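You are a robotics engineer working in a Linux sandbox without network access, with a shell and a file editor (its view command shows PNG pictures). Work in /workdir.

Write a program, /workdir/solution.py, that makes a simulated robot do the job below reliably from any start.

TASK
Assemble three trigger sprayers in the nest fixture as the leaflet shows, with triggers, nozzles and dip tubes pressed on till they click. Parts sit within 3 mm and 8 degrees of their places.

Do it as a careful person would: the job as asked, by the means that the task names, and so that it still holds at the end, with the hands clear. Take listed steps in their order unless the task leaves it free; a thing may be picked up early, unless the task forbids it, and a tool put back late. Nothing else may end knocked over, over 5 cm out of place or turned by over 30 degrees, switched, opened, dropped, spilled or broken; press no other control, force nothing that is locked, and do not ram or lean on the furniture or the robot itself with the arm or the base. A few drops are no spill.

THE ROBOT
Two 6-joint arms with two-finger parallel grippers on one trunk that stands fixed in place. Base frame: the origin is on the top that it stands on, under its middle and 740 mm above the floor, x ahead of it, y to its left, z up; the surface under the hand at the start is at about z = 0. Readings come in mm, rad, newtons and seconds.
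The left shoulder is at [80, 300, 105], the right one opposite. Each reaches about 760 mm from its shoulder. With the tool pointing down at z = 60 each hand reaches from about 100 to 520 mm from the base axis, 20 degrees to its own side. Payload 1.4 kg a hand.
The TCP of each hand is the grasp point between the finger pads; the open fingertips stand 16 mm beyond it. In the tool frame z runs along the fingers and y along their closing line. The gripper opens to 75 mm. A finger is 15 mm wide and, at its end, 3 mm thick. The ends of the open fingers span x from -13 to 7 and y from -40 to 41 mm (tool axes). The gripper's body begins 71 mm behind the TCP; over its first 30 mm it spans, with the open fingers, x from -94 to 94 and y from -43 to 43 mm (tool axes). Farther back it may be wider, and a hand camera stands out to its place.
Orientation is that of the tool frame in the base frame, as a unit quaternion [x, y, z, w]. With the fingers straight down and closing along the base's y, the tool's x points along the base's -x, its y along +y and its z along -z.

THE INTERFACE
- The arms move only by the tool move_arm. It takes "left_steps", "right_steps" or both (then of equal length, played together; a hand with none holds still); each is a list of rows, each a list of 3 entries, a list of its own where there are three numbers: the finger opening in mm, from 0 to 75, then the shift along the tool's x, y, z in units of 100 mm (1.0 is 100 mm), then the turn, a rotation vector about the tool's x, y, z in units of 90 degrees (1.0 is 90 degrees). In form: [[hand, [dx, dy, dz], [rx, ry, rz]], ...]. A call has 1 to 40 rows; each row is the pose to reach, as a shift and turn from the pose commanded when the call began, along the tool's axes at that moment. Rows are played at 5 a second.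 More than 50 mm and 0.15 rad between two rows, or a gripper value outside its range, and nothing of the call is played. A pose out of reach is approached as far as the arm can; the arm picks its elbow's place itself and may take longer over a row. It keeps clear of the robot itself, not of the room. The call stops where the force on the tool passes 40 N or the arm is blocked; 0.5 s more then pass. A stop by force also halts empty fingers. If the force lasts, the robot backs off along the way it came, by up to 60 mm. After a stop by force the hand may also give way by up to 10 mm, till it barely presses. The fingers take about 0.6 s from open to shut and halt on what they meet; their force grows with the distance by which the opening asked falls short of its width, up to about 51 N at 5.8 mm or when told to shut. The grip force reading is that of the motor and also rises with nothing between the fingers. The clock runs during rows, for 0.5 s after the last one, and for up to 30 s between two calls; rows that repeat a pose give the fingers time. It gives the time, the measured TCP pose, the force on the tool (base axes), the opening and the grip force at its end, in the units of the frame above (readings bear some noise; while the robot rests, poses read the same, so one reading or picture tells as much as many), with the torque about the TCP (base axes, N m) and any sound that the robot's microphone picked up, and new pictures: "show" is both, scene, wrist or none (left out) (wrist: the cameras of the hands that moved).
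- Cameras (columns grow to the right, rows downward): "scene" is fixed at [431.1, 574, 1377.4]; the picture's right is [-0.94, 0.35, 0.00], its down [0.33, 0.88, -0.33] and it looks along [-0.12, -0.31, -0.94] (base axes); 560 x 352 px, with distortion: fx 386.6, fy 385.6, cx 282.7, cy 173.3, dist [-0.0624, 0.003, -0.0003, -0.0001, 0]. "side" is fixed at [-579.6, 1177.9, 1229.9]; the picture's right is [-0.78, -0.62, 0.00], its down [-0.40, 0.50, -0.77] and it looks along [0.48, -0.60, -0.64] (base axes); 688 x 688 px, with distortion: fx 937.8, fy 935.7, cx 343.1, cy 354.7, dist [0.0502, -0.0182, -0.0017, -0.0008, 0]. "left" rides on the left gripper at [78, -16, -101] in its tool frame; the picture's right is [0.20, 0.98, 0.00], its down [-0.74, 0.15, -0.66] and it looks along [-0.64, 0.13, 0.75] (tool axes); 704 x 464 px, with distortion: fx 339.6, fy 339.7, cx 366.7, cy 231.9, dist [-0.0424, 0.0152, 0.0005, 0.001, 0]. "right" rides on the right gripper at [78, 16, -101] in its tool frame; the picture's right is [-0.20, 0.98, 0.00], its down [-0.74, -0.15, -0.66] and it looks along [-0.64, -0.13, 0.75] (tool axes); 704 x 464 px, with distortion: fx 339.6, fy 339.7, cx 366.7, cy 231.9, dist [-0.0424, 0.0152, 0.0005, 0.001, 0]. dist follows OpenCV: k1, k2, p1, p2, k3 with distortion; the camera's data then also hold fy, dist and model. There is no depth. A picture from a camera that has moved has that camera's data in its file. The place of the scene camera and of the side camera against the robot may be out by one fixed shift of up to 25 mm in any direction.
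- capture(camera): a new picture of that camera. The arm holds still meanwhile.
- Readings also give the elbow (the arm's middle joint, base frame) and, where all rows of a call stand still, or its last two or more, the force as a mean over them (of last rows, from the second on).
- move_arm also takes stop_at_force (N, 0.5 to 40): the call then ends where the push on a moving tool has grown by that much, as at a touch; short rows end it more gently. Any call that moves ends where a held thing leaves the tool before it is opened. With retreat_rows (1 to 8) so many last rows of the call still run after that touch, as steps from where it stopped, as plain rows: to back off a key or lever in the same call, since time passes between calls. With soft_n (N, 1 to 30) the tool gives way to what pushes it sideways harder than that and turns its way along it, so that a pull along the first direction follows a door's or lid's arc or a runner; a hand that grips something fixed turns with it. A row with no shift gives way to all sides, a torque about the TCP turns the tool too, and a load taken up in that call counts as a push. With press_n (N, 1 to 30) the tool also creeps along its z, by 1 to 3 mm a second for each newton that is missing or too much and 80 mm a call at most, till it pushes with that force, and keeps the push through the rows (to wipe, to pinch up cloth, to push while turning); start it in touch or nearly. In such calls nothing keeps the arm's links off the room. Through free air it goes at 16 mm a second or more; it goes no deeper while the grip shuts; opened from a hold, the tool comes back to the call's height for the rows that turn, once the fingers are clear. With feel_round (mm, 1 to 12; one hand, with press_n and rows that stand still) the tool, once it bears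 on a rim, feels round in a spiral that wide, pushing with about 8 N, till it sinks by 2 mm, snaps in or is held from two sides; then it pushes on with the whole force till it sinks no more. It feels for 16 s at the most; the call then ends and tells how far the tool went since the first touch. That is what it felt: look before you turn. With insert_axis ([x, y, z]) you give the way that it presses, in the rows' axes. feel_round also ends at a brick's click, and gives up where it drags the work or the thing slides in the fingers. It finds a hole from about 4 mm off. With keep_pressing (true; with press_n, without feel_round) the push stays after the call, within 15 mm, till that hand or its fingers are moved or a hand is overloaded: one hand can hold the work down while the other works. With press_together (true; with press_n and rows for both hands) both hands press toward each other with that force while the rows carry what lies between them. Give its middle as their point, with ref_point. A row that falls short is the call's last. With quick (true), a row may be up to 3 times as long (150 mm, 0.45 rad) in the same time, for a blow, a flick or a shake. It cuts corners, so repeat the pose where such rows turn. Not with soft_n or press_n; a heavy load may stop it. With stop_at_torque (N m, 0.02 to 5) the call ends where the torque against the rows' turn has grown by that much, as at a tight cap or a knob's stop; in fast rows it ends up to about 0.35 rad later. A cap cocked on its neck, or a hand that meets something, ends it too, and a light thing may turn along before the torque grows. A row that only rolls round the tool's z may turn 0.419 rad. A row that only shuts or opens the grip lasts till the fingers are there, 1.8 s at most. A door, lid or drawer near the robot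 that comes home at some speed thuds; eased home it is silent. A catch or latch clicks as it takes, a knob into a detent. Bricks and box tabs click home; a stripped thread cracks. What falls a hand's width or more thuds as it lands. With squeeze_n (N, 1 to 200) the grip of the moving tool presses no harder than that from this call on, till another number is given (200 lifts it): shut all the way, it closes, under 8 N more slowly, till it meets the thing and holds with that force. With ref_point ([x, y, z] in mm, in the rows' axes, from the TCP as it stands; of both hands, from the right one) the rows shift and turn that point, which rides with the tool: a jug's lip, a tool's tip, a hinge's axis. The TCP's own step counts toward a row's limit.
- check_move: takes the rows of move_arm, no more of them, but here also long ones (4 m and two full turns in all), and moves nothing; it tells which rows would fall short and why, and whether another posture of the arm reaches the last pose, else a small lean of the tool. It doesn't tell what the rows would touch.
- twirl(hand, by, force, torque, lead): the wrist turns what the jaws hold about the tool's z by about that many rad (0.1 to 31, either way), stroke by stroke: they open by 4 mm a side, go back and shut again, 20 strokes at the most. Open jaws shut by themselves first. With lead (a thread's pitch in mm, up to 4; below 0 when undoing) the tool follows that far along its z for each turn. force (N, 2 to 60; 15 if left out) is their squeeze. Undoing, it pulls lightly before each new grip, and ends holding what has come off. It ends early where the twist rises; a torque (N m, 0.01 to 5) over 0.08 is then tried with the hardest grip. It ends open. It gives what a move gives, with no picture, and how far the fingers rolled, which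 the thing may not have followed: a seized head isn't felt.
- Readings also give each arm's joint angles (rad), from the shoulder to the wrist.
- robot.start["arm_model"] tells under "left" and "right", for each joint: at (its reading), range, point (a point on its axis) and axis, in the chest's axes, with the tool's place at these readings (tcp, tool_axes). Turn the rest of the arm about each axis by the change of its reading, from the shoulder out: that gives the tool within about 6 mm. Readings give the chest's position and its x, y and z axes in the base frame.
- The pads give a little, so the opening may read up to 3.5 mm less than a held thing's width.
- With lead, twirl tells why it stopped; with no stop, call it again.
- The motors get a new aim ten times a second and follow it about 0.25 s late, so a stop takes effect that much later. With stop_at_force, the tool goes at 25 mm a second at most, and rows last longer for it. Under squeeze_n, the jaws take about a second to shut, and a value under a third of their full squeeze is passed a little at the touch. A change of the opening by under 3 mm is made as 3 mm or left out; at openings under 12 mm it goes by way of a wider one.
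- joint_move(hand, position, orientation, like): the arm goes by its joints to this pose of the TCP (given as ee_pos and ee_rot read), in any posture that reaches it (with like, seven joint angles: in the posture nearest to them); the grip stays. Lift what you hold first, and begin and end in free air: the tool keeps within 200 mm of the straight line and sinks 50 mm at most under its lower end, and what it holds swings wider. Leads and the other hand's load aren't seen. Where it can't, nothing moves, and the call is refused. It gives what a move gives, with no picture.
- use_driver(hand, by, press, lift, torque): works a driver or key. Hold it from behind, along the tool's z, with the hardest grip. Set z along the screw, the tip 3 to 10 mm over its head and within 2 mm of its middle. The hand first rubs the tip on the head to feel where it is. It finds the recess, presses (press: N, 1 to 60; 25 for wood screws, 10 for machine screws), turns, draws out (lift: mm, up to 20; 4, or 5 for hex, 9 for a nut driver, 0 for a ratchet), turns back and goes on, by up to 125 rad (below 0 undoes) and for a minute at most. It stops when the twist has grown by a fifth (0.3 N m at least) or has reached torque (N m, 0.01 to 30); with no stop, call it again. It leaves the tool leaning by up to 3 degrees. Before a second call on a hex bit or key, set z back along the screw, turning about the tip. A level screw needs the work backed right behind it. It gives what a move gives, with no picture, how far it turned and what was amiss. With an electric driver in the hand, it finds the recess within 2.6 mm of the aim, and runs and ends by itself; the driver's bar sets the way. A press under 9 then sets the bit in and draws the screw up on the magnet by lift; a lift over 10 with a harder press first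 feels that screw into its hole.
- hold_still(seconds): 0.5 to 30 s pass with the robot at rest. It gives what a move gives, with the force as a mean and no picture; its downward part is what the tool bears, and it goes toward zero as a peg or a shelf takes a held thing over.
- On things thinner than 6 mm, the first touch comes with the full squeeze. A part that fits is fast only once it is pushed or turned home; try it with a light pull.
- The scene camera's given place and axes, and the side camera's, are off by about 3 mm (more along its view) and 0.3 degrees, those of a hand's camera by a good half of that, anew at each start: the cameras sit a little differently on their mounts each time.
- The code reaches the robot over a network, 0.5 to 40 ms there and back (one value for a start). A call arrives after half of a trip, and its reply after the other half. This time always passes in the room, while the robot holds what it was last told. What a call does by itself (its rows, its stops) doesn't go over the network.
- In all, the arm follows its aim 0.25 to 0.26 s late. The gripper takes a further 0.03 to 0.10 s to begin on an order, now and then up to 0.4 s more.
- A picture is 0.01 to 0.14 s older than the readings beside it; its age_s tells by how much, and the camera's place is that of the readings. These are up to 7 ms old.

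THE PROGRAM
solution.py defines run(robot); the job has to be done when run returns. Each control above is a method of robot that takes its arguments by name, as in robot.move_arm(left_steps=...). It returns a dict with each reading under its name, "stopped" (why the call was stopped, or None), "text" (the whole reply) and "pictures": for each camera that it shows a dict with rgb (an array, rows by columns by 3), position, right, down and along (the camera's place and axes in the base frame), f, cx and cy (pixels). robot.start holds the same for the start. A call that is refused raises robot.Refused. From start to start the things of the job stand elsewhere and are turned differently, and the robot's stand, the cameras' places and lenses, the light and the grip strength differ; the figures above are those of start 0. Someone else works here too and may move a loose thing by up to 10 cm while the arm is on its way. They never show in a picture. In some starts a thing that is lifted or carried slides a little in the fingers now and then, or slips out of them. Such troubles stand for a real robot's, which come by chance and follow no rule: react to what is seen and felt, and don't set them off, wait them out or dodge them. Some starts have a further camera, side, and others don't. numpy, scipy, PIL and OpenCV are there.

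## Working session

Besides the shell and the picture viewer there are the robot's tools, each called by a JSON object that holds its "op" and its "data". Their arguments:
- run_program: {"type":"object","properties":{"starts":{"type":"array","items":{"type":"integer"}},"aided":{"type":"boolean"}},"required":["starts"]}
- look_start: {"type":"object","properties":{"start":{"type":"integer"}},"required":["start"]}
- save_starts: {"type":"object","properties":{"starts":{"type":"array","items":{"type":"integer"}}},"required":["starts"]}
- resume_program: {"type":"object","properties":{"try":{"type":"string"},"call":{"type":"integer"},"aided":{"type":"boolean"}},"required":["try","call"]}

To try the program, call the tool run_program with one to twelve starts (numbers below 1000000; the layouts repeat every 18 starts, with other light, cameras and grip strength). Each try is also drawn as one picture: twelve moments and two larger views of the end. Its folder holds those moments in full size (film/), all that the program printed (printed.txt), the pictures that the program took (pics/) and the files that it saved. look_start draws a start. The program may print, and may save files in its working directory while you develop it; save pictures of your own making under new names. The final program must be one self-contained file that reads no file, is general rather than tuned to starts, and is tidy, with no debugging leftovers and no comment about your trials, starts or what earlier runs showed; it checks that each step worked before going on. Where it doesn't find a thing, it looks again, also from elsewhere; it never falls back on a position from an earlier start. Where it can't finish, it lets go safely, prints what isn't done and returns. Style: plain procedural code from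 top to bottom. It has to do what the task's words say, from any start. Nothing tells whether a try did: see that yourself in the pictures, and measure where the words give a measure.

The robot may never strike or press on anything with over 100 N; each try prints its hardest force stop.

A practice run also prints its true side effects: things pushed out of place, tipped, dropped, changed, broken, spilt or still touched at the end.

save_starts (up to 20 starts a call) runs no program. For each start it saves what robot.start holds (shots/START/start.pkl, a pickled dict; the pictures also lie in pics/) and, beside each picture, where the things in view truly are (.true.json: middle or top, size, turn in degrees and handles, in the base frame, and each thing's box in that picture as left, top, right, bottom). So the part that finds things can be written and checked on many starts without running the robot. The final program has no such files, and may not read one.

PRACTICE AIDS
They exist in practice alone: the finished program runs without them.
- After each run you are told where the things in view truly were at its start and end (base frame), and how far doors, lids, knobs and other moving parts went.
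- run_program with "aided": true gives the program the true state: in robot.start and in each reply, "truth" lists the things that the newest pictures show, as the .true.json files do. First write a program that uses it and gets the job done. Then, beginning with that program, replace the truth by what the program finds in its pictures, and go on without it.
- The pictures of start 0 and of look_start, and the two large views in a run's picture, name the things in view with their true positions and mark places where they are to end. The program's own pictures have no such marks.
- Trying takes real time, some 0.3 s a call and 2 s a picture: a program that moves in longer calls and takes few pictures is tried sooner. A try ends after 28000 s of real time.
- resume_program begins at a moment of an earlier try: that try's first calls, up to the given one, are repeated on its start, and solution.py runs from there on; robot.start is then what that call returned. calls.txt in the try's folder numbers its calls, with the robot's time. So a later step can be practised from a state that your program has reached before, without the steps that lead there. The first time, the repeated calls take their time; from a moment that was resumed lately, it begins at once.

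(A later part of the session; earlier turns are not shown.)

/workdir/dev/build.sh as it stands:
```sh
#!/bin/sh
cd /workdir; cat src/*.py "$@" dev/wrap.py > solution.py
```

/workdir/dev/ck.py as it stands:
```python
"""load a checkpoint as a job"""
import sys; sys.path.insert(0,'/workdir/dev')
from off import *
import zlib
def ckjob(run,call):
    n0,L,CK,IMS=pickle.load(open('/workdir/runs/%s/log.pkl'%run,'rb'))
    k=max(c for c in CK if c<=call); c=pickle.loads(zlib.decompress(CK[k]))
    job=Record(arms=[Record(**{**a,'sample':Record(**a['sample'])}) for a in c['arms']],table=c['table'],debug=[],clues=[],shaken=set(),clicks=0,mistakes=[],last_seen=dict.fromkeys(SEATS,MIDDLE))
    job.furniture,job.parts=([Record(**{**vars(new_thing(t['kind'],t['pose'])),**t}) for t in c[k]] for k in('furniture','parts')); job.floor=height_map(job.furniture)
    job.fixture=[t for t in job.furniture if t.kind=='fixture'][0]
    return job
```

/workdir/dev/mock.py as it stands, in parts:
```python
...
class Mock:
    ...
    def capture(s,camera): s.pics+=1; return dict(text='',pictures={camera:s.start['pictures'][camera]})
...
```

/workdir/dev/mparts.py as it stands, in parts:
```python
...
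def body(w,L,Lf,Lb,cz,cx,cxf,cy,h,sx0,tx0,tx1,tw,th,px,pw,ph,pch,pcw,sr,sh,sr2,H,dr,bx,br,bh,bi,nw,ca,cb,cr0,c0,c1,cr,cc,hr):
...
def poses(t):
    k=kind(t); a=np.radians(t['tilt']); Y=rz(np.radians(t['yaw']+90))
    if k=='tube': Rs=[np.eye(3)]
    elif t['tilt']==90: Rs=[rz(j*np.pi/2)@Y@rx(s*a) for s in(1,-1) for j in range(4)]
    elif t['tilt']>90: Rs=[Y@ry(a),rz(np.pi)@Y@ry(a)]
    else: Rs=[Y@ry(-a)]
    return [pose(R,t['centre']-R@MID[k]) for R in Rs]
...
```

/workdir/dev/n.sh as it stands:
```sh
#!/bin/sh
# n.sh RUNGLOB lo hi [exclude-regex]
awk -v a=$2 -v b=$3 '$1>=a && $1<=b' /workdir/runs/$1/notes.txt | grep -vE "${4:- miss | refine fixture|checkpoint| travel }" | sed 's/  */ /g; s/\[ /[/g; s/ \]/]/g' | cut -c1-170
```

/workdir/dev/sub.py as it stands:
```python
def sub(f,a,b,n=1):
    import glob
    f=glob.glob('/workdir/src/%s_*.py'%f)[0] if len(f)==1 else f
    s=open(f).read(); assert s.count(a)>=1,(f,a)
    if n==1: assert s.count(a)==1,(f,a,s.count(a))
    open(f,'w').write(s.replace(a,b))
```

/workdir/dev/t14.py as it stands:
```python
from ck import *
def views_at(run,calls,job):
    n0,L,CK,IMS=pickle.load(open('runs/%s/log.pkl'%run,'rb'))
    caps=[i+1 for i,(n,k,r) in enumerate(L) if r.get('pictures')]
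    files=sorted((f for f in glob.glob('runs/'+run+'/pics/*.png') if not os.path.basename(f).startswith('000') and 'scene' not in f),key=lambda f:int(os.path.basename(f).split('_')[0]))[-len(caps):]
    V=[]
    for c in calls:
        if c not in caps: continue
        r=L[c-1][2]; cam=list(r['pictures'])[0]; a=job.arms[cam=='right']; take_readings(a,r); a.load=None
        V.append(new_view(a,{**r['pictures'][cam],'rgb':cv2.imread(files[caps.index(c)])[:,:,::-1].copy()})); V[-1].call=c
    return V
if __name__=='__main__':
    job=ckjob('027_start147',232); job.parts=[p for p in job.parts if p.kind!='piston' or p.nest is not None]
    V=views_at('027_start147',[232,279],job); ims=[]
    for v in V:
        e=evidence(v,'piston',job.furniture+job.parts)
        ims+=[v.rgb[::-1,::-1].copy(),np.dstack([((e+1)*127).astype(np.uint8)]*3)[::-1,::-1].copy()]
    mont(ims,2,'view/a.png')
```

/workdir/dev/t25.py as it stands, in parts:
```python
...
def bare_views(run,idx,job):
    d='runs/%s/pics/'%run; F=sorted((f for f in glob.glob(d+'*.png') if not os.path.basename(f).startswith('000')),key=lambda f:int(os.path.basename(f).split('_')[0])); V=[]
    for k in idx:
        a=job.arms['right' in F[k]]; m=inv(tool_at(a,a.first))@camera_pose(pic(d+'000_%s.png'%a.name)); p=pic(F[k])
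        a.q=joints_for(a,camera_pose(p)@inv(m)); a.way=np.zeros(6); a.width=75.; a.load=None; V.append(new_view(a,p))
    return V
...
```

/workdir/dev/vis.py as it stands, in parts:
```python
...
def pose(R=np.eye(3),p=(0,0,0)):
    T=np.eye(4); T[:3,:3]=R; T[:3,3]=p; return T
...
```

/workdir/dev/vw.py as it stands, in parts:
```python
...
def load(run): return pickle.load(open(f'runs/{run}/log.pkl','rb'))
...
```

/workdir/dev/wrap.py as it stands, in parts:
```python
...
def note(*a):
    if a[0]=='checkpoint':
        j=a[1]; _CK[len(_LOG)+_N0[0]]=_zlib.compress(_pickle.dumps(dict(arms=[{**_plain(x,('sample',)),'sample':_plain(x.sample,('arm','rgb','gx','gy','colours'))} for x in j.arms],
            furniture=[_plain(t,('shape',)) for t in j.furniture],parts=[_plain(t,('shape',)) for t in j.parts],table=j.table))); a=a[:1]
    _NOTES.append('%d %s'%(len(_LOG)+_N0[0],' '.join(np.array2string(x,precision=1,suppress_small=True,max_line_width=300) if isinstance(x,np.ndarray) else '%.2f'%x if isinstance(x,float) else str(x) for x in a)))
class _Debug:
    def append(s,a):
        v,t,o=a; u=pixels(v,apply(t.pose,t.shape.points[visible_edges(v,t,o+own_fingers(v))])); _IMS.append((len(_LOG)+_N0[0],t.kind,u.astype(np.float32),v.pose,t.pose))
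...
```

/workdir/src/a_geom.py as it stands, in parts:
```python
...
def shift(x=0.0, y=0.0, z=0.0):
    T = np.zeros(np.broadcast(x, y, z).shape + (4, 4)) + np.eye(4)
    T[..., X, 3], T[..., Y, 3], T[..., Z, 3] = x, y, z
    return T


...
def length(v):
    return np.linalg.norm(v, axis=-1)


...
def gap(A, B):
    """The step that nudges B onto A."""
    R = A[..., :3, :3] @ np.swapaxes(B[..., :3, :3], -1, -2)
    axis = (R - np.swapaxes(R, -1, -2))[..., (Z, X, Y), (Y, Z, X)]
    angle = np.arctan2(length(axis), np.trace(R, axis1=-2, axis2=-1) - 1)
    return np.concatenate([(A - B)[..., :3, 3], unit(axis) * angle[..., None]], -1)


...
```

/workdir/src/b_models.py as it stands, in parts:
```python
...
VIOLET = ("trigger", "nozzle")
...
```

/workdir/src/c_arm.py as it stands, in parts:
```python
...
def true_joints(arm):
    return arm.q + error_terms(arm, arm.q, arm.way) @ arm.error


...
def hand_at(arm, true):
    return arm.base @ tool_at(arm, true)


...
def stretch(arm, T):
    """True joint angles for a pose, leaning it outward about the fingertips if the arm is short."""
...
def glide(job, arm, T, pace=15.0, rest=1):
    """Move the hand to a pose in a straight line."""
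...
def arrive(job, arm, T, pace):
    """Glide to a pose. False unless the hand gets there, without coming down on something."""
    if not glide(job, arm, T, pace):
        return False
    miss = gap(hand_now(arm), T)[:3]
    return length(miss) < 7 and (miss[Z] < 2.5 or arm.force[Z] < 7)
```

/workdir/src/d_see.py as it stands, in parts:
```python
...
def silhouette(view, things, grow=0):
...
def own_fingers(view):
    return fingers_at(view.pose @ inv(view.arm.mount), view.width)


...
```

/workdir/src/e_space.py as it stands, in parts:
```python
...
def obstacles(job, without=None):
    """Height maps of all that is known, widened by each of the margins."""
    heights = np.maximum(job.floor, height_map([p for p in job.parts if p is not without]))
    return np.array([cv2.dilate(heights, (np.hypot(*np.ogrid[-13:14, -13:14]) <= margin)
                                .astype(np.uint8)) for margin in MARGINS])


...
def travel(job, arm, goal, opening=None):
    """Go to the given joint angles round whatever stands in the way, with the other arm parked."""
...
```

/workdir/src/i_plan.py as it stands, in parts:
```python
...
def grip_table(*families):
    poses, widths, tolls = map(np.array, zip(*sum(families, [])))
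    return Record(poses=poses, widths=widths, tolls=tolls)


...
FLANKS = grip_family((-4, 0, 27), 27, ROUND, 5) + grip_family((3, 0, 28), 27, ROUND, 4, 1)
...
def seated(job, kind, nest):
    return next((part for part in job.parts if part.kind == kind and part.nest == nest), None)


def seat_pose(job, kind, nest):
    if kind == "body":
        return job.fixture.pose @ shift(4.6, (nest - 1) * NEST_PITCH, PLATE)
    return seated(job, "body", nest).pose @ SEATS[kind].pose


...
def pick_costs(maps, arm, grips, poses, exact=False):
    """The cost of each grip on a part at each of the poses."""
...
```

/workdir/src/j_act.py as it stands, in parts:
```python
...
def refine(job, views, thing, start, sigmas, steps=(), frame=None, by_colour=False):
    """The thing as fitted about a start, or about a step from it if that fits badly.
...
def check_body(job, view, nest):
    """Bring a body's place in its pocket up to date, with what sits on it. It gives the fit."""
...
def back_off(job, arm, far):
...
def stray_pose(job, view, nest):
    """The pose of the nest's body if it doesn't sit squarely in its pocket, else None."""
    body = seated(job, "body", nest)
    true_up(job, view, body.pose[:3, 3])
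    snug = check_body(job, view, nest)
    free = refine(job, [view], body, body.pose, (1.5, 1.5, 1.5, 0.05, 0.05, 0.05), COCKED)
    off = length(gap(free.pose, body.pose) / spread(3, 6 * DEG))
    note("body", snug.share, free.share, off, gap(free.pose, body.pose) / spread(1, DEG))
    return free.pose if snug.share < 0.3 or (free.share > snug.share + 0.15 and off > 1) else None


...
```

```bash
cd /workdir && for s in 212 31415 218 219; do echo == $s; grep -E "TILTED" runs/037_start$s/notes.txt | cut -c1-120; grep -E "^[0-9]+ body " runs/037_start$s/notes.txt | tail -3; done; dev/n.sh 037_start218 318 520 'miss|travel|refine| in |belief|ease|press' | cut -c1-170
```

```text
== 212
281 TILTED trigger -15.05 3.48 0.03 truth 13 [421.0, 190.0, 53.0]
398 TILTED nozzle -17.15 2.51 1.17 truth 0 [421.0, 185.0, 51.0]
469 TILTED nozzle -14.53 4.87 1.32 truth 0 [422.0, 15.0, 51.0]
531 TILTED tube -15.62 3.56 3.66 truth 1 [422.0, 184.0, 51.0]
596 TILTED tube -13.92 4.29 1.75 truth 1 [422.0, 100.0, 51.0]
659 TILTED tube 13.50 3.13 2.69 truth 1 [421.0, 15.0, 51.0]
663 body 0.52 0.64 0.67 [ 1.1 -0.3  1.  -1.3 -2.2  0.5]
665 body 0.51 0.59 0.52 [ 0.9 -0.4 -0.7 -1.7 -0.7  0.5]
667 body 0.49 0.54 0.44 [ 0.6 -0.6 -0.  -1.8 -0.8  0.5]
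== 31415
391 TILTED trigger -17.21 3.61 4.10 truth 0 [422.0, 215.0, 51.0]
596 TILTED tube 13.41 3.99 3.20 truth 1 [422.0, 300.0, 51.0]
661 TILTED tube -13.71 2.21 3.95 truth 1 [422.0, 214.0, 51.0]
725 TILTED tube 17.18 3.90 4.49 truth 1 [421.0, 385.0, 51.0]
729 body 0.65 0.73 0.39 [ 0.3 -0.4 -0.9 -1.2  0.2  0.2]
731 body 0.66 0.71 0.47 [ 0.1 -0.3 -1.2 -1.2  0.8  0.4]
733 body 0.61 0.67 0.70 [ 1.6 -0.1  0.4 -0.5 -2.5 -0.1]
== 218
224 TILTED piston -14.56 2.65 2.18 truth 0 [422.0, 200.0, 51.0]
389 TILTED trigger 15.58 4.81 1.72 truth 0 [422.0, 115.0, 51.0]
713 TILTED tube -14.04 2.73 3.59 truth 1 [421.0, 200.0, 51.0]
776 TILTED tube -13.49 3.61 1.18 truth 1 [422.0, 285.0, 51.0]
838 TILTED tube -15.56 2.83 4.41 truth 1 [421.0, 115.0, 51.0]
842 body 0.62 0.67 0.72 [ 1.2 -0.2  1.2 -0.6 -2.5  0.2]
844 body 0.59 0.63 0.77 [ 1.2 -0.1  1.5 -0.3 -2.6  0.1]
846 body 0.64 0.69 0.73 [ 1.4 -0.1  1.1 -0.5 -2.6  0.2]
== 219
169 TILTED piston 17.11 2.15 1.29 truth 0 [371.0, 235.0, 51.0]
480 TILTED tube 13.49 4.50 2.85 truth 1 [371.0, 65.0, 51.0]
544 TILTED tube -15.81 4.02 1.36 truth 1 [372.0, 235.0, 51.0]
609 TILTED tube -18.50 4.51 0.30 truth 1 [371.0, 150.0, 51.0]
613 body 0.57 0.65 0.72 [ 1.7 -0.  -0.2 -0.8 -2.5  0.4]
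615 body 0.57 0.63 0.68 [ 1.6 -0.1  0.3 -0.5 -2.4  0.1]
617 body 0.59 0.67 0.81 [ 1.1 -0.2  1.7 -0.7 -2.6  0.3]
319 grip trigger [0.1 0.1 -0.2 -0. 0.1 0.1] 15.80 16.70 [0.1 0.1 0.]
320 held trigger 0.85 [-0.7 0.1 -0.5 -0.4 -0.1 0.]
323 FORGET trigger [347.1 14.4 0.] 1.00
325 candidate trigger [306. -55. 16.] 1 0.66
325 checkpoint
325 PLAN trigger [488.9 131. 4.6] left 39.23 True
335 grip trigger [0.5 -0.8 0.7 0.1 0.1 0.] 15.80 16.70 [-2. 0.9 0.2]
336 held trigger 0.71 [0.2 0.3 0.5 0. -1.1 0.5]
339 held trigger 0.76 [0.1 -0. -0.1 0.1 -0. 0.1]
345 checkpoint
345 PLAN trigger [108.4 103.1 4.6] left 6.88 False
355 grip trigger [-0.4 0.5 -0.1 -0.1 -0. 0.] 15.80 16.70 [-0.2 0. 0.2]
356 held trigger 0.81 [-0.5 0.1 -0.3 0.3 -0.3 -0.]
359 held trigger 0.70 [0. 0. 0.1 -0. -0.1 0.]
361 held trigger 0.73 [0. 0.1 0.1 -0.6 -0.2 0.]
370 FED trigger (0, 0) 0.65 [3.8 -0.6 3.5]
373 REPLY None ['heard: snap']
389 TILTED trigger 15.58 4.81 1.72 truth 0 [422.0, 115.0, 51.0]
391 body 0.67 0.69 0.40 [0.6 -0.2 0.7 -0.3 -1.4 -0.1]
391 result trigger 0.74 [-0.2 0.5 -0.1 0.1 -0.9 -0.1]
391 checkpoint
391 MAKE ROOM own 14.90 10.24
391 PLAN trigger [339.3 -54.6 22.1] right 10.24 False
402 grip trigger [-0.2 -0.2 0.2 -0. -0.1 -0.] 16.20 17.00 [0.1 -0.2 0.1]
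403 held trigger 0.76 [-0.2 0.1 -0.4 0.5 -0.5 -0.1]
404 PUT ASIDE
406 held trigger 0.74 [-0. 0. -0. 0.1 0.1 0.1]
412 checkpoint
412 PLAN trigger [216.8 136.9 14.1] right 29.45 True
422 grip trigger [0.8 -0.2 0.3 0. 0.1 -0.] 15.80 16.70 [-0.2 -0.1 -0.3]
423 held trigger 0.75 [0.6 0.2 0.4 -0.1 0.2 0.9]
426 held trigger 0.77 [0.4 0.1 -0.7 -0.5 0. -0.1]
432 checkpoint
432 PLAN trigger [59.8 -110. 8.3] left 12.02 False
435 FORGET trigger [72.3 -110. 0.] 1.00
435 candidate trigger [90. -112. 8.] 1 0.57
435 checkpoint
435 PLAN trigger [75.8 -111.9 14.1] right 28.30 True
446 grip trigger [0. -0.2 0. 0.1 -0. 0.1] 16.20 16.70 [0.3 0.1 -0.1]
447 held trigger 0.77 [0.5 0. 0.2 0.8 -1.8 0.1]
450 held trigger 0.69 [0. -0. -0.1 0. -0.1 -0.1]
456 checkpoint
456 PLAN trigger [204.8 107.7 8.3] left 11.79 False
467 grip trigger [-0.1 0.3 -0.3 -0.1 -0.1 -0.1] 16.00 16.70 [0.2 0.1 -0.]
468 held trigger 0.75 [-0.1 0. -0.1 0.7 -0.1 -0.3]
471 held trigger 0.78 [-0. -0.1 -0. 0.1 0. -0.]
473 held trigger 0.77 [-0. -0.1 -0. 0. 0.1 0.2]
482 FED trigger (0, 0) 0.98 [0.7 0. 2.7]
486 REPLY None ['heard: snap']
488 REPLY None ['heard: pop']
488 REGRIP 1.12
502 RETRY
503 PUT ASIDE
505 held trigger 0.69 [-0.5 0. 1. -0.2 -5.5 0.1]
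513 body 0.65 0.67 0.42 [0.8 -0.3 0.5 -0.4 -1.5 -0.3]
513 checkpoint
513 PLAN trigger [156.4 25.2 4.6] left 7.39 False
515 FORGET trigger [149.1 42.8 0.] 1.00
515 candidate trigger [132. 77. 8.] 1 0.71
515 checkpoint
515 PLAN trigger [146.8 46.4 5.9] left 8.77 False
```

```bash
cd /workdir && dev/n.sh 037_start212 272 290 'miss|travel| in |belief|ease|press' | cut -c1-170; python3 - <<'EOF'
import pickle
n0,L,CK,IMS=pickle.load(open('runs/037_start212/log.pkl','rb'))
for i in range(270,295):
    n,k,r=L[i]
    if r.get('truth') and r.get('pictures'): print(i+1,[(t['centre'],t['tilt']) for t in r['truth'] if 'body' in t['name']])
EOF
dev/n.sh 037_start218 473 504 'miss|travel|refine|belief' | cut -c1-170; python3 dev/ov.py 037_start212 "283 285" 4 380 0
```

```text
281 TILTED trigger -15.05 3.48 0.03 truth 13 [421.0, 190.0, 53.0]
283 refine fixture 0.73 597.57 [-0. 0.2 -0.2 0.1 0.1 0.]
283 refine body 0.26 234.93 [-0.2 -0.9 0. 0. -0. -1.6]
283 refine body 0.55 313.08 [0.4 -1.6 3.7 -12.3 -1.7 0.7]
283 body 0.26 0.55 2.48 [0.4 -1.6 3.7 -12.3 -1.7 0.7]
283 refine trigger 0.20 131.35 [0. -0.2 1.6 0.4 -0.9 1.]
283 result trigger 0.20 [0. -0.2 1.6 0.4 -0.9 1.]
285 refine fixture 0.71 524.41 [-0.8 -0.5 -0.2 -0. 0.1 -0.1]
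285 refine body 0.34 255.04 [0.6 3.9 0. -0. 0.1 -0.3]
285 refine body 0.45 303.79 [-0.1 -1. 3.1 -9.9 -1.4 2.7]
285 body 0.34 0.45 2.04 [-0.1 -1. 3.1 -9.9 -1.4 2.7]
285 checkpoint
285 PLAN trigger [238.7 71. 4.9] left 8.93 False
287 refine trigger 0.83 100.98 [-0.5 -1.1 0. -0. 0. -0.1]
281 [([421.0, 190.0, 53.0], 13), ([421.0, 15.0, 51.0], 0), ([421.0, 100.0, 51.0], 0)]
283 [([421.0, 190.0, 53.0], 13), ([421.0, 15.0, 51.0], 0), ([421.0, 100.0, 51.0], 0)]
285 [([421.0, 190.0, 53.0], 13), ([421.0, 15.0, 51.0], 0), ([421.0, 100.0, 51.0], 0)]
287 [([421.0, 190.0, 53.0], 13), ([421.0, 15.0, 51.0], 0), ([421.0, 100.0, 51.0], 0)]
291 [([421.0, 190.0, 53.0], 13), ([421.0, 15.0, 51.0], 0), ([421.0, 100.0, 51.0], 0)]
473 held trigger 0.77 [-0. -0.1 -0. 0. 0.1 0.2]
474 in 25.10 [-1.5 0.3 24.1] [1. -0.5 1.]
475 in 22.00 [-0.3 -0.1 21.] [-0.1 0.2 2.1]
476 in 18.90 [-0.8 -0.5 17.6] [0.3 -0.2 1.1]
477 in 15.80 [-0.9 -0.5 14.9] [-0.1 0.3 1.3]
478 in 12.70 [-1. -0.5 12.2] [0.1 0.2 0.7]
479 in 9.60 [-0.5 -0.4 8.8] [-0.3 -0.9 1.9]
480 in 6.50 [-0.9 0.5 5.3] [-1. -0.7 1.2]
481 in 3.40 [-1. -1. 2.5] [0.3 0.4 0.7]
482 in 0.30 [1. -0.3 0.5] [0.7 0. 2.7]
482 FED trigger (0, 0) 0.98 [0.7 0. 2.7]
483 press [-4.8 -0.2 8.6] 0
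484 press [-6.6 0.1 15.2] 0
485 press [-4.2 0.1 14.6] 0
486 REPLY None ['heard: snap']
486 press [-7.6 0.2 22.3] 1
487 ease [-7.4 0.4 14.7] 1
488 REPLY None ['heard: pop']
488 ease [-2.4 0.5 1.6] 0
488 REGRIP 1.12
494 press [-3.2 0.2 7.] 0
495 press [-3.6 -0.2 13.] 0
496 press [-4.3 -0.8 14.5] 0
497 press [-3.1 0.1 16.4] 0
498 press [-3. 0.1 21.2] 0
499 press [-7.6 0. 31.2] 0
500 ease [-3.6 0.2 18.8] 0
501 ease [-4.8 0.1 12.3] 0
502 ease [-2.6 0.5 3.2] 0
502 RETRY
503 PUT ASIDETraceback (most recent call last):
  File "/workdir/dev/ov.py", line 4, in <module>
    run=glob.glob('runs/'+sys.argv[1])[0]; calls=eval('['+sys.argv[2]+']'); cols=int(sys.argv[3]) if len(sys.argv)>3 else 3
                                                 ~~~~^^^^^^^^^^^^^^^^^^^^^
  File "<string>", line 1
    [283 285]
     ^^^^^^^
SyntaxError: invalid syntax. Perhaps you forgot a comma?
```

```bash
cd /workdir; python3 - <<'EOF'
import glob,re,numpy as np
np.set_printoptions(precision=2,suppress=True,linewidth=200)
for pat in ('runs/03[1245]_*','runs/037_*'):
    R=[];N=[]
    for f in glob.glob(pat+'/notes.txt'):
        L=open(f).read().split('\n')
        for i,l in enumerate(L):
            m=re.match(r'(\d+) body ([\d.]+) ([\d.]+) ([\d.]+)',l)
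            if m:
                g=[float(x) for x in L[i-2].split('[')[1].rstrip(']').split()]
                R.append([float(x) for x in m.groups()[1:]]+[abs(g[0]),abs(g[1]),abs(g[5])]); N.append((f.split('/')[1],m.group(1),L[i+1].split()[1:3]))
    R=np.array(R); print(pat,len(R)); print(np.percentile(R,[0,1,5,50,95,99,100],axis=0))
    for k in np.argsort(-R[:,2])[:8]: print('  off',R[k],N[k])
    for k in np.argsort(R[:,0])[:6]: print('  snug',R[k],N[k])
EOF
python3 dev/ov.py 037_start212 "283,285" 4 380 0
```

```text
runs/03[1245]_* 345
[[0.44 0.46 0.08 0.   0.   0.  ]
 [0.46 0.47 0.11 0.   0.   0.  ]
 [0.49 0.53 0.18 0.   0.   0.  ]
 [0.61 0.64 0.33 0.5  0.5  0.4 ]
 [0.68 0.71 0.63 1.   0.9  0.8 ]
 [0.72 0.73 0.72 1.1  1.06 1.1 ]
 [0.73 0.74 0.96 1.1  1.2  1.6 ]]
  off [0.52 0.57 0.96 0.5  1.   0.5 ] ('035_start187', '485', ['refine', 'nozzle'])
  off [0.62 0.66 0.85 0.4  0.9  0.4 ] ('035_start186', '412', ['refine', 'nozzle'])
  off [0.63 0.67 0.72 0.6  0.9  0.5 ] ('032_start174', '423', ['refine', 'nozzle'])
  off [0.59 0.58 0.72 0.4  0.8  0.5 ] ('031_start173', '350', ['refine', 'trigger'])
  off [0.6  0.62 0.72 0.6  0.6  0.4 ] ('035_start194', '409', ['refine', 'nozzle'])
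  off [0.61 0.61 0.7  0.5  0.5  0.1 ] ('031_start179', '521', ['refine', 'nozzle'])
  off [0.52 0.66 0.69 0.7  0.3  0.3 ] ('031_start176', '437', ['refine', 'nozzle'])
  off [0.45 0.53 0.68 0.3  0.9  0.8 ] ('032_start180', '521', ['refine', 'nozzle'])
  snug [0.44 0.52 0.46 0.5  0.9  0.6 ] ('031_start179', '627', ['refine', 'tube'])
  snug [0.45 0.53 0.68 0.3  0.9  0.8 ] ('032_start180', '521', ['refine', 'nozzle'])
  snug [0.46 0.48 0.39 0.2  0.8  0.7 ] ('031_start178', '698', ['refine', 'tube'])
  snug [0.46 0.49 0.54 0.5  0.9  0.7 ] ('035_start196', '675', ['refine', 'tube'])
  snug [0.46 0.46 0.31 0.5  0.9  0.3 ] ('031_start184', '584', ['refine', 'tube'])
  snug [0.47 0.54 0.38 0.2  0.6  0.6 ] ('031_start184', '643', ['refine', 'tube'])
runs/037_* 74
[[0.26 0.45 0.15 0.   0.   0.  ]
 [0.32 0.47 0.16 0.   0.   0.  ]
 [0.48 0.53 0.18 0.   0.1  0.  ]
 [0.61 0.65 0.41 0.3  0.4  0.4 ]
 [0.69 0.72 0.78 0.93 1.   1.13]
 [0.73 0.74 2.16 1.13 1.86 1.45]
 [0.74 0.74 2.48 1.2  3.9  1.6 ]]
  off [0.26 0.55 2.48 0.2  0.9  1.6 ] ('037_start212', '283', ['refine', 'trigger'])
  off [0.34 0.45 2.04 0.6  3.9  0.3 ] ('037_start212', '285', ['checkpoint'])
  off [0.66 0.69 0.83 0.4  0.9  0.5 ] ('037_start31415', '533', ['refine', 'nozzle'])
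  off [0.59 0.67 0.81 0.3  0.3  0.1 ] ('037_start219', '617', ['travel', 'left'])
  off [0.59 0.63 0.77 0.2  0.4  0.2 ] ('037_start218', '844', ['travel', 'left'])
  off [0.64 0.69 0.73 0.3  0.2  0.5 ] ('037_start218', '846', ['travel', 'left'])
  off [0.62 0.67 0.72 0.1  0.6  0.4 ] ('037_start218', '842', ['travel', 'left'])
  off [0.57 0.65 0.72 0.3  0.2  0.7 ] ('037_start219', '613', ['travel', 'left'])
  snug [0.26 0.55 2.48 0.2  0.9  1.6 ] ('037_start212', '283', ['refine', 'trigger'])
  snug [0.34 0.45 2.04 0.6  3.9  0.3 ] ('037_start212', '285', ['checkpoint'])
  snug [0.44 0.48 0.42 0.1  0.9  0.8 ] ('037_start212', '598', ['refine', 'tube'])
  snug [0.46 0.52 0.47 0.1  0.9  0.6 ] ('037_start219', '611', ['refine', 'tube'])
  snug [0.49 0.54 0.44 0.3  1.   0.8 ] ('037_start212', '667', ['travel', 'left'])
  snug [0.5  0.53 0.37 0.3  1.1  0.5 ] ('037_start212', '533', ['refine', 'tube'])
```

View /workdir/view/a.png

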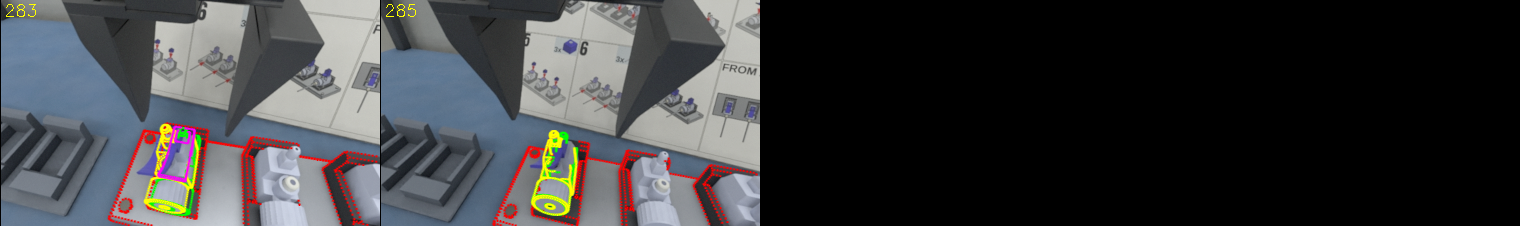

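```bash
cd /workdir/dev && cat > p.py <<'EOF'
from sub import sub
sub('j','''free.pose if snug.share < 0.3 or (free.share > snug.share + 0.15 and off > 1) else None''','''free.pose if snug.share < 0.38 or off > 1.25 else None''')
EOF
python3 p.py
cat > x_tilt.py <<'EOF'


# ---- practice only: cock a body in its pocket, to exercise the recovery
_check_seated = check_seated
_T = Record(rng=None)
def check_seated(job, arm, part):
    if _T.rng is None: _T.rng = np.random.default_rng(int(abs(job.robot.start['left_ee_pos'][0]) * 1000))
    if part.kind == 'tube' or part.kind != 'body' and _T.rng.random() < 0.25:
        back = true_joints(arm); body, grips = seated(job, "body", part.nest), grip_table(FLANKS)
        c = pick_costs(obstacles(job, body), arm, grips, body.pose[None])[0]
        if np.isfinite(c.min()):
            tool = shift(z=16) @ body.pose @ grips.poses[c.argmin()]; s = _T.rng.choice([-1, 1])
            if travel(job, arm, stretch(arm, shift(z=28) @ tool), 60) and arrive(job, arm, tool, 4):
                for push in (11, 14, 17):
                    glide(job, arm, shift(0, s * (17.5 + push)) @ tool, 4); f = arm.force
                    glide(job, arm, shift(0, s * 8) @ tool, 4)
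                    t = min((t for t in job.robot.capture(camera=arm.name)['truth'] if 'body' in t['name']), key=lambda t: abs(t['centre'][1] - body.pose[1, 3]))
                    note('TILTED', part.kind, s * push, f, 'truth', t['tilt'], t['centre'])
                    if t['tilt'] > 4: break
                back_off(job, arm, 50)
                travel(job, arm, stretch(arm, shift(z=45) @ hand_at(arm, back)), 70); glide(job, arm, hand_at(arm, back), 10)
    _check_seated(job, arm, part)
EOF
cd ..; cat > dev/t27.py <<'EOF'
from t25 import *
off.note=lambda *a: print('    ',*[np.round(x,2) if not isinstance(x,str) else x for x in a]) if a[0]=='body' else 0
for idx,nest in ((-11,1),(-11,2),(-1,0),(-1,1)):
    job=ckjob('037_start212',9999); v=bare_views('036_start212',[idx],job)[0]; v.arm.width=60.; print(idx,nest); print('   ->',stray_pose(job,v,nest) is not None)
EOF
OMP_NUM_THREADS=1 python3 dev/t27.py; dev/build.sh dev/x_tilt.py
```

```text
-11 1
     body 0.19 0.41 2.55 [  1.25  -2.23   2.3  -13.69   0.38  -0.24]
   -> True
-11 2
     body 0.63 0.57 0.56 [-1.41 -0.79  0.12 -0.33  0.78  0.32]
   -> False
-1 0
     body 0.51 0.49 0.2 [ 0.47 -0.17 -0.28 -0.38  0.08  0.  ]
   -> False
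-1 1
     body 0.34 0.52 2.64 [ 2.14 -2.85  4.72 -7.69 -7.23  0.45]
   -> True
```

{"op": "run_program", "data": {"starts": [220,221,222,223], "aided": true}}

```text
start 220: the program ran to its end; ended at 1194 s after 738 calls; force stops 0; side effects: none; picture: runs/038_start220/film.png
truly, at the start (base frame, mm): sprayer body middle [193.0, 194.0, 35.0], turned 82.0 degrees; pump piston middle [403.0, -111.0, 10.0], turned -17.0 degrees; sprayer body middle [580.0, 448.0, 35.0], turned -163.0 degrees; pump piston middle [294.0, 147.0, 10.0], turned 35.0 degrees; sprayer body middle [269.0, 568.0, 35.0], turned -120.0 degrees; pump piston middle [150.0, 16.0, 10.0], turned 165.0 degrees; blue trigger middle [233.0, -252.0, 8.0], turned 154.0 degrees; blue nozzle middle [240.0, 115.0, 8.0], turned -79.0 degrees; dip tube middle [235.0, 434.0, 20.0], turned -90.0 degrees; blue trigger middle [102.0, 40.0, 7.0], turned 89.0 degrees; blue nozzle middle [107.0, -72.0, 8.0], turned 61.0 degrees; dip tube middle [235.0, 386.0, 20.0], turned -90.0 degrees; blue trigger middle [280.0, -138.0, 19.0], turned 139.0 degrees; blue nozzle middle [438.0, -28.0, 8.0], turned 18.0 degrees; dip tube middle [235.0, 338.0, 20.0], turned -90.0 degrees; leaflet middle [586.0, 47.0, 133.0], turned -92.0 degrees
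truly, at the end (base frame, mm): sprayer body middle [371.0, 66.0, 51.0], turned -90.0 degrees; pump piston middle [366.0, 150.0, 61.0], turned 36.0 degrees; sprayer body middle [371.0, 150.0, 51.0], turned -90.0 degrees; pump piston middle [367.0, 235.0, 61.0], turned 62.0 degrees; sprayer body middle [371.0, 235.0, 51.0], turned -90.0 degrees; pump piston middle [367.0, 66.0, 61.0], turned -123.0 degrees; blue trigger middle [369.0, 65.0, 76.0], turned -89.0 degrees; blue nozzle middle [384.0, 235.0, 84.0], turned 0.0 degrees; dip tube middle [294.0, 235.0, 45.0], turned -90.0 degrees; blue trigger middle [369.0, 150.0, 76.0], turned -90.0 degrees; blue nozzle middle [384.0, 150.0, 84.0], turned 180.0 degrees; dip tube middle [293.0, 65.0, 45.0], turned -90.0 degrees; blue trigger middle [370.0, 235.0, 76.0], turned -90.0 degrees; blue nozzle middle [384.0, 66.0, 84.0], turned -1.0 degrees; dip tube middle [293.0, 150.0, 45.0], turned -91.0 degrees
VERDICT OK ['0.49', '0.49', '0.51']
calls 737 pics 162 cpu 97 MB 330 TILTED:329,332,335,421,424,427,572,575,578,653,656,659,719,722,725 SETTLE:585 FORGET:99

start 221: the program ran to its end; ended at 1240 s after 769 calls; force stops 0; side effects: none; picture: runs/038_start221/film.png
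truly, at the start (base frame, mm): sprayer body middle [370.0, 694.0, 34.0], turned 99.0 degrees; pump piston middle [285.0, 356.0, 10.0], turned -92.0 degrees; sprayer body middle [564.0, 571.0, 32.0], turned 177.0 degrees; pump piston middle [485.0, 130.0, 10.0], turned -118.0 degrees; sprayer body middle [167.0, 312.0, 35.0], turned -147.0 degrees; pump piston middle [327.0, 193.0, 10.0], turned -133.0 degrees; blue trigger middle [106.0, -22.0, 7.0], turned 116.0 degrees; blue nozzle middle [242.0, 176.0, 8.0], turned -134.0 degrees; dip tube middle [285.0, 584.0, 20.0], turned -90.0 degrees; blue trigger middle [561.0, 6.0, 7.0], turned 36.0 degrees; blue nozzle middle [289.0, -198.0, 8.0], turned 114.0 degrees; dip tube middle [285.0, 536.0, 20.0], turned -90.0 degrees; blue trigger middle [352.0, 263.0, 11.0], turned 75.0 degrees; blue nozzle middle [246.0, 74.0, 16.0], turned -132.0 degrees; dip tube middle [285.0, 488.0, 20.0], turned -90.0 degrees; leaflet middle [639.0, 280.0, 133.0], turned -87.0 degrees
truly, at the end (base frame, mm): sprayer body middle [421.0, 384.0, 51.0], turned -90.0 degrees; pump piston middle [416.0, 384.0, 61.0], turned -121.0 degrees; sprayer body middle [420.0, 209.0, 53.0], turned -90.0 degrees; pump piston middle [415.0, 207.0, 62.0], turned -104.0 degrees; sprayer body middle [421.0, 300.0, 51.0], turned -90.0 degrees; pump piston middle [416.0, 300.0, 61.0], turned -96.0 degrees; blue trigger middle [419.0, 300.0, 76.0], turned -90.0 degrees; blue nozzle middle [434.0, 300.0, 84.0], turned -90.0 degrees; dip tube middle [343.0, 384.0, 45.0], turned -90.0 degrees; blue trigger middle [419.0, 384.0, 76.0], turned -90.0 degrees; blue nozzle middle [434.0, 384.0, 84.0], turned 180.0 degrees; dip tube middle [343.0, 211.0, 45.0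], turned -90.0 degrees; blue trigger middle [418.0, 203.0, 77.0], turned -90.0 degrees; blue nozzle middle [432.0, 201.0, 86.0], turned -90.0 degrees; dip tube middle [343.0, 300.0, 45.0], turned -90.0 degrees
VERDICT ('BAD', 3, [('body', ([420.0, 209.0, 53.0], 14, -90.0)), ('piston', ([415.0, 207.0, 62.0], 14, -104.0)), ('trigger', ([418.0, 203.0, 77.0], 14, -90.0)), ('nozzle', ([432.0, 201.0, 86.0], 14, -90.0))]) ['0.51', '0.52', '0.51']
calls 768 pics 173 cpu 102 MB 324 TILTED:307,310,313,460,463,466,502,505,508,546,549,552,610,613,616,684,687,690,750,753,756 RETRY:254,662 WEDGED:597,661,735

start 222: the program ran to its end; ended at 1102 s after 686 calls; force stops 0; side effects: none; picture: runs/038_start222/film.png
truly, at the start (base frame, mm): sprayer body middle [325.0, 297.0, 35.0], turned 4.0 degrees; pump piston middle [459.0, -8.0, 10.0], turned 74.0 degrees; sprayer body middle [512.0, 465.0, 35.0], turned 150.0 degrees; pump piston middle [319.0, 157.0, 10.0], turned 105.0 degrees; sprayer body middle [198.0, 255.0, 35.0], turned -162.0 degrees; pump piston middle [388.0, -23.0, 18.0], turned -62.0 degrees; blue trigger middle [174.0, -224.0, 7.0], turned 82.0 degrees; blue nozzle middle [206.0, 67.0, 8.0], turned -80.0 degrees; dip tube middle [285.0, 484.0, 20.0], turned -90.0 degrees; blue trigger middle [530.0, -163.0, 7.0], turned 111.0 degrees; blue nozzle middle [503.0, -111.0, 8.0], turned 136.0 degrees; dip tube middle [285.0, 436.0, 20.0], turned -90.0 degrees; blue trigger middle [280.0, -97.0, 15.0], turned 139.0 degrees; blue nozzle middle [301.0, 79.0, 8.0], turned -177.0 degrees; dip tube middle [285.0, 388.0, 20.0], turned -90.0 degrees; leaflet middle [603.0, 154.0, 133.0], turned -89.0 degrees
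truly, at the end (base frame, mm): sprayer body middle [421.0, 200.0, 51.0], turned -90.0 degrees; pump piston middle [416.0, 115.0, 61.0], turned 115.0 degrees; sprayer body middle [421.0, 114.0, 51.0], turned -90.0 degrees; pump piston middle [416.0, 285.0, 61.0], turned 130.0 degrees; sprayer body middle [421.0, 285.0, 51.0], turned -90.0 degrees; pump piston middle [416.0, 200.0, 61.0], turned -32.0 degrees; blue trigger middle [419.0, 115.0, 76.0], turned -90.0 degrees; blue nozzle middle [434.0, 285.0, 84.0], turned 0.0 degrees; dip tube middle [344.0, 114.0, 45.0], turned -90.0 degrees; blue trigger middle [419.0, 200.0, 76.0], turned -90.0 degrees; blue nozzle middle [434.0, 114.0, 84.0], turned 179.0 degrees; dip tube middle [343.0, 200.0, 45.0], turned -90.0 degrees; blue trigger middle [419.0, 285.0, 76.0], turned -91.0 degrees; blue nozzle middle [434.0, 200.0, 84.0], turned -90.0 degrees; dip tube middle [343.0, 285.0, 45.0], turned -90.0 degrees
VERDICT OK ['0.58', '0.57', '0.55']
calls 685 pics 150 cpu 82 MB 345 TILTED:386,389,392,537,540,543,601,604,607,667,670,673 SLID:468

start 223: the program ran to its end; ended at 1294 s after 790 calls; force stops 0; side effects: none; picture: runs/038_start223/film.png
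truly, at the start (base frame, mm): sprayer body middle [319.0, 191.0, 35.0], turned 35.0 degrees; pump piston middle [170.0, -336.0, 10.0], turned -15.0 degrees; sprayer body middle [180.0, 46.0, 35.0], turned 56.0 degrees; pump piston middle [260.0, 151.0, 10.0], turned -168.0 degrees; sprayer body middle [311.0, 78.0, 35.0], turned 0.0 degrees; pump piston middle [535.0, -239.0, 10.0], turned 71.0 degrees; blue trigger middle [500.0, -265.0, 7.0], turned 167.0 degrees; blue nozzle middle [325.0, 8.0, 8.0], turned -157.0 degrees; dip tube middle [285.0, 384.0, 20.0], turned -90.0 degrees; blue trigger middle [107.0, -188.0, 7.0], turned -118.0 degrees; blue nozzle middle [323.0, -194.0, 16.0], turned -180.0 degrees; dip tube middle [285.0, 336.0, 20.0], turned -90.0 degrees; blue trigger middle [429.0, -60.0, 13.0], turned -156.0 degrees; blue nozzle middle [307.0, -110.0, 16.0], turned 92.0 degrees; dip tube middle [285.0, 288.0, 20.0], turned -90.0 degrees; leaflet middle [623.0, 42.0, 133.0], turned -99.0 degrees
truly, at the end (base frame, mm): sprayer body middle [421.0, 185.0, 51.0], turned -90.0 degrees; pump piston middle [416.0, 100.0, 61.0], turned -118.0 degrees; sprayer body middle [421.0, 99.0, 51.0], turned -90.0 degrees; pump piston middle [416.0, 184.0, 61.0], turned -147.0 degrees; sprayer body middle [421.0, 15.0, 51.0], turned -90.0 degrees; pump piston middle [416.0, 15.0, 61.0], turned 60.0 degrees; blue trigger middle [420.0, 100.0, 76.0], turned -90.0 degrees; blue nozzle middle [434.0, 185.0, 84.0], turned -90.0 degrees; dip tube middle [343.0, 15.0, 45.0], turned -90.0 degrees; blue trigger middle [419.0, 15.0, 76.0], turned -90.0 degrees; blue nozzle middle [434.0, 15.0, 84.0], turned 91.0 degrees; dip tube middle [344.0, 99.0, 45.0], turned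 -90.0 degrees; blue trigger middle [419.0, 185.0, 76.0], turned -90.0 degrees; blue nozzle middle [434.0, 99.0, 84.0], turned 89.0 degrees; dip tube middle [344.0, 184.0, 45.0], turned -90.0 degrees
VERDICT OK ['0.53', '0.51', '0.66']
calls 789 pics 168 cpu 99 MB 361 TILTED:455,458,461,621,624,627,687,690,763 SETTLE:697,770 FORGET:393 RETRY:210,249,597 WEDGED:596 STOP:392
```

```bash
cd /workdir && for s in 220 221 223; do echo == $s; grep -E "TILTED" runs/038_start$s/notes.txt | grep -vE "truth [01] " | cut -c1-120; done; dev/n.sh 038_start220 582 600 'miss|travel|refine|belief' | cut -c1-150; echo; dev/n.sh 038_start221 756 800 'miss|travel|belief' | cut -c1-150; echo; dev/n.sh 038_start223 694 710 'miss|travel|refine|belief' | cut -c1-150;  dev/n.sh 038_start223 766 800 'miss|travel|refine|belief' | cut -c1-150; grep -E "^(62[0-3]|69[3-7]) body" runs/038_start221/notes.txt
```

```text
== 220
578 TILTED tube 17 [ 2.3 -3.1  2.8] truth 13 [371.0, 240.0, 53.0]
== 221
508 TILTED nozzle 17 [-0.1 -3.4  1. ] truth 14 [422.0, 221.0, 53.0]
690 TILTED tube -17 [-2.1  4.2  0.1] truth 14 [420.0, 209.0, 53.0]
== 223
690 TILTED tube 14 [ 2.  -2.9  1.5] truth 12 [419.0, 104.0, 53.0]
763 TILTED tube 11 [ 1.8 -3.1  1.5] truth 12 [419.0, 19.0, 53.0]
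583 body 0.22 0.47 2.52 [-0.8 -2.7 2.6 -13. -0.3 -1.]
583 result tube 0.29 [-1.7 0.4 0. 0. -0.6 -0.7]
585 body 0.40 0.53 2.16 [-0.8 -3.4 1. -10.7 0.9 0.1]
585 SETTLE 2 0.53
592 in -1.50 [0.5 -0.5 -0.3] [1.5 -0.2 4.6]
597 body 0.53 0.61 0.34 [0.7 -0.2 -0.2 -0.9 -0.8 0.3]
597 checkpoint
597 PLAN tube [288. 337.4 20.2] left 25.03 True

756 TILTED tube 17 [-2.6 -3.8 2.4] truth 1 [421.0, 384.0, 51.0]
761 refine fixture 0.86 626.67 [-0. 0.4 -0.1 -0.1 -0.1 0.1]
761 refine body 0.64 202.77 [-0.1 -0.7 -0. 0. -0. -0.3]
761 refine body 0.64 195.51 [0.3 -0. -0.3 -0. 0.2 -0.1]
761 body 0.64 0.64 0.15 [0.3 -0. -0.3 -0. 0.2 -0.1]
761 refine tube 0.80 91.28 [-1.6 -0.2 -0.3 0. 0.5 0.5]
761 result tube 0.80 [-1.6 -0.2 -0.3 0. 0.5 0.5]
761 checkpoint
763 refine fixture 0.83 616.11 [-0.3 1.3 -0.6 0.1 0. 0.1]
763 refine body 0.50 187.02 [-0.3 -4.2 -0. 0. -0.1 -0.1]
763 refine body 0.37 211.41 [1.4 -1.5 0.4 -1. -2.4 3.]
763 body 0.50 0.37 0.95 [1.4 -1.5 0.4 -1. -2.4 3.]
765 refine fixture 0.81 617.98 [-0.2 -0.7 0. -0.1 -0. -0.1]
765 refine body 0.62 215.98 [-0.3 -0.3 -0. -0.1 -0.1 -0.7]
765 refine body 0.72 215.15 [1.5 -0.1 0.6 -0.7 -2.4 0.2]
765 body 0.62 0.72 0.68 [1.5 -0.1 0.6 -0.7 -2.4 0.2]
767 refine fixture 0.83 489.43 [-0.2 -1. -0.5 -0.1 0.1 -0.1]
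767 refine body 0.67 211.57 [-0.4 -0.9 -0. -0.1 -0. -0.6]
767 refine body 0.72 213.89 [1.4 -0.3 0.6 -0.9 -2.5 0.1]
767 body 0.67 0.72 0.70 [1.4 -0.3 0.6 -0.9 -2.5 0.1]

695 body 0.31 0.37 1.53 [0.6 -2.8 1.2 -6.1 -1.8 -1.9]
695 result tube 0.67 [-3.1 1. 0.1 0. -2.6 1.1]
697 body 0.26 0.49 2.08 [1.9 -3.3 0.8 -9.3 -3. -0.6]
697 SETTLE 1 0.61
704 in -1.50 [0.4 -0.3 -1.2] [2.2 -1.8 6.1]
709 body 0.55 0.65 0.73 [1.3 -0.1 1.2 -0.6 -2.5 0.4]
709 checkpoint
709 PLAN tube [338.3 383.1 20.5] left 23.44 True
768 body 0.38 0.46 1.29 [1.2 -2.2 0.9 -4.9 -1.9 -1.7]
768 result tube 0.40 [1.3 0.8 0.3 0. 0.5 1.6]
770 body 0.32 0.28 0.90 [-1.1 -1.2 1.1 -1. -1.1 -3.5]
770 SETTLE 0 0.70
777 in -1.50 [0.3 1. -0.7] [1.7 -1.1 2.4]
778 in -3.00 [-0.3 0.7 -1.1] [2.8 -1.3 5.3]
782 body 0.59 0.59 0.33 [-0.8 0.2 0.5 0.3 0.6 0.1]
782 checkpoint
784 body 0.57 0.59 0.82 [-0.9 -1.9 0.3 -2.5 0.9 -0.6]
786 body 0.61 0.65 0.70 [1.2 -0.3 1.1 -0.8 -2.4 0.1]
788 body 0.54 0.66 0.72 [1.2 -0.2 1.3 -0.7 -2.5 0.2]
621 body 0.56 0.61 0.29 [ 0.6  0.5 -0.1  0.7 -0.3  0.2]
695 body 0.43 0.51 0.91 [-1.9 -1.8  0.6  0.7  0.7  0. ]
```

```bash
cd /workdir; grep -n "^def belief" -A26 src/g_parts.py; cat > dev/t28.py <<'EOF'
from t14 import *
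import re
def cases(pats):
    for run in sorted(r for p in pats for r in glob.glob('runs/'+p)):
        name=run.split('/')[1]; n0,L,CK,IMS=pickle.load(open(run+'/log.pkl','rb'))
        for l in open(run+'/notes.txt'):
            m=re.match(r'(\d+) body ([\d.]+) ([\d.]+) ([\d.]+)',l)
            if not m: continue
            c=int(m.group(1)); job=ckjob(name,min([k for k in CK if k>=c] or [max(CK)]))
            rec=[x for x in IMS if x[0]==c and x[1]=='body'][0]
            bodies=[p for p in job.parts if p.kind=='body' and p.nest is not None]
            body=min(bodies,key=lambda p:length(p.pose[:3,3]-rec[4][:3,3]))
            T=[t for t in L[c-1][2]['truth'] if 'body' in t['name'] and length(np.array(t['centre'])-body.pose[:3,3])<50]
            if not T: continue
            v=views_at(name,[c],job)[0]; v.pose=rec[3]
            yield name,c,job,v,body,T[0]['tilt'],[float(x) for x in m.groups()[1:]]
if __name__=='__main__':
    R=[];N=[]
    for name,c,job,v,body,tilt,old in cases(['037_*','038_*']):
        home=seat_pose(job,'body',body.nest); snug=check_body(job,v,body.nest); row=[tilt,*old,abs(gap(snug.pose,home)[1])]
        for kind in VIOLET:
            p=seated(job,kind,body.nest)
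            if not p: row+=[np.nan]*3; continue
            others=job.furniture+[o for o in job.parts if o is not p]
            f=refine(job,[v],p,p.pose,(0.7,0.7,0.5,0.02,0.02,0.03))
            mask=silhouette(v,[p],0)&~silhouette(v,own_fingers(v),2)
            row+=[f.share,v.colours['violet'][mask].mean()/255 if mask.any() else np.nan,mask.sum()]
        R.append(row);N.append((name,c))
    R=np.array(R); ok=R[:,0]<4; print(np.nanpercentile(R[ok],[0,1,5,50,95,100],axis=0))
    for k in np.flatnonzero(~ok): print(N[k],R[k])
EOF
grep -n '"violet"\|colours *=' src/*.py | head; grep -n "^def silhouette" -A3 src/*.py
```

```text
189:def belief(views, part, known, signs=None):
190-    """How well the pictures bear a part out.
191-
192-    That is the share of its edges that show, less the shares of wrong colour within it,
193-    of its own colour round it, and of edges within it that it doesn't have. The last tells
194-    little where mere shading rivals the outline: on a tube, or a piston on the pale plate.
195-    """
196-    others = [thing for thing in known if thing is not part]
197-    tally, whole, seen = np.zeros(4), np.full(4, 1e-6), False
198-    for found in all_edges(views, [part], others, 1.5):
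199-        view, nearest = found.view, np.abs(found.offsets).min(1)
200-        seen |= value_at(view.clear, pixels(view, apply(part.pose, part.shape.points)))
201-        inside = silhouette(view, [part]).astype(np.uint8)
202-        wider = cv2.dilate(inside, None, iterations=2)
203-        rim = (cv2.dilate(inside, None, iterations=5) > wider) & view.clear
204-        rows, columns = np.nonzero(wider)
205-        far = length((inv(view.pose) @ part.pose @ shift(*part.shape.middle))[:3, 3])
206-        points = apply(view.pose, rays(view, np.column_stack([columns, rows])) * far)
207-        shown = unhidden(view, points, others) & view.clear[rows, columns]
208-        spots = rows[shown], columns[shown]
209-        core = cv2.erode(inside, None)[spots] > 0
210-        lacking = view.colours["violet" if part.kind in VIOLET else "solid"][spots] < 100
211-        lacking |= (view.colours["violet"][spots] > 128) & (part.kind not in VIOLET)
212-        lacking &= (view.colours["light"][spots] < 128) | (part.kind != "nozzle")
213-        drawn = np.zeros_like(inside)
214-        drawn[tuple(np.rint(found.spots[nearest < 2]).astype(int).T[::-1])] = 1
215-        stray = core & (cv2.dilate(drawn, None, iterations=2)[spots] == 0)
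src/d_see.py:45:    maps = {"solid": solid, "violet": ramp(tint, 0.12, 0.36), "light": light,
src/d_see.py:62:    view.colours = colour_maps(view.rgb, view.clear)
src/d_see.py:189:        colour = view.colours["violet" if thing.kind in VIOLET else "solid"]
src/g_parts.py:26:    return "violet" if kind in VIOLET else "light"
src/g_parts.py:53:        plain = (view.colours["solid"] / np.float32(255) - view.colours["violet"] / 128).clip(0)
src/g_parts.py:210:        lacking = view.colours["violet" if part.kind in VIOLET else "solid"][spots] < 100
src/g_parts.py:211:        lacking |= (view.colours["violet"][spots] > 128) & (part.kind not in VIOLET)
src/d_see.py:107:def silhouette(view, things, grow=0):
src/d_see.py-108-    mask = np.zeros(view.size[::-1], np.uint8)
src/d_see.py-109-    for thing in things:
src/d_see.py-110-        for solid in thing.shape.solids:
```

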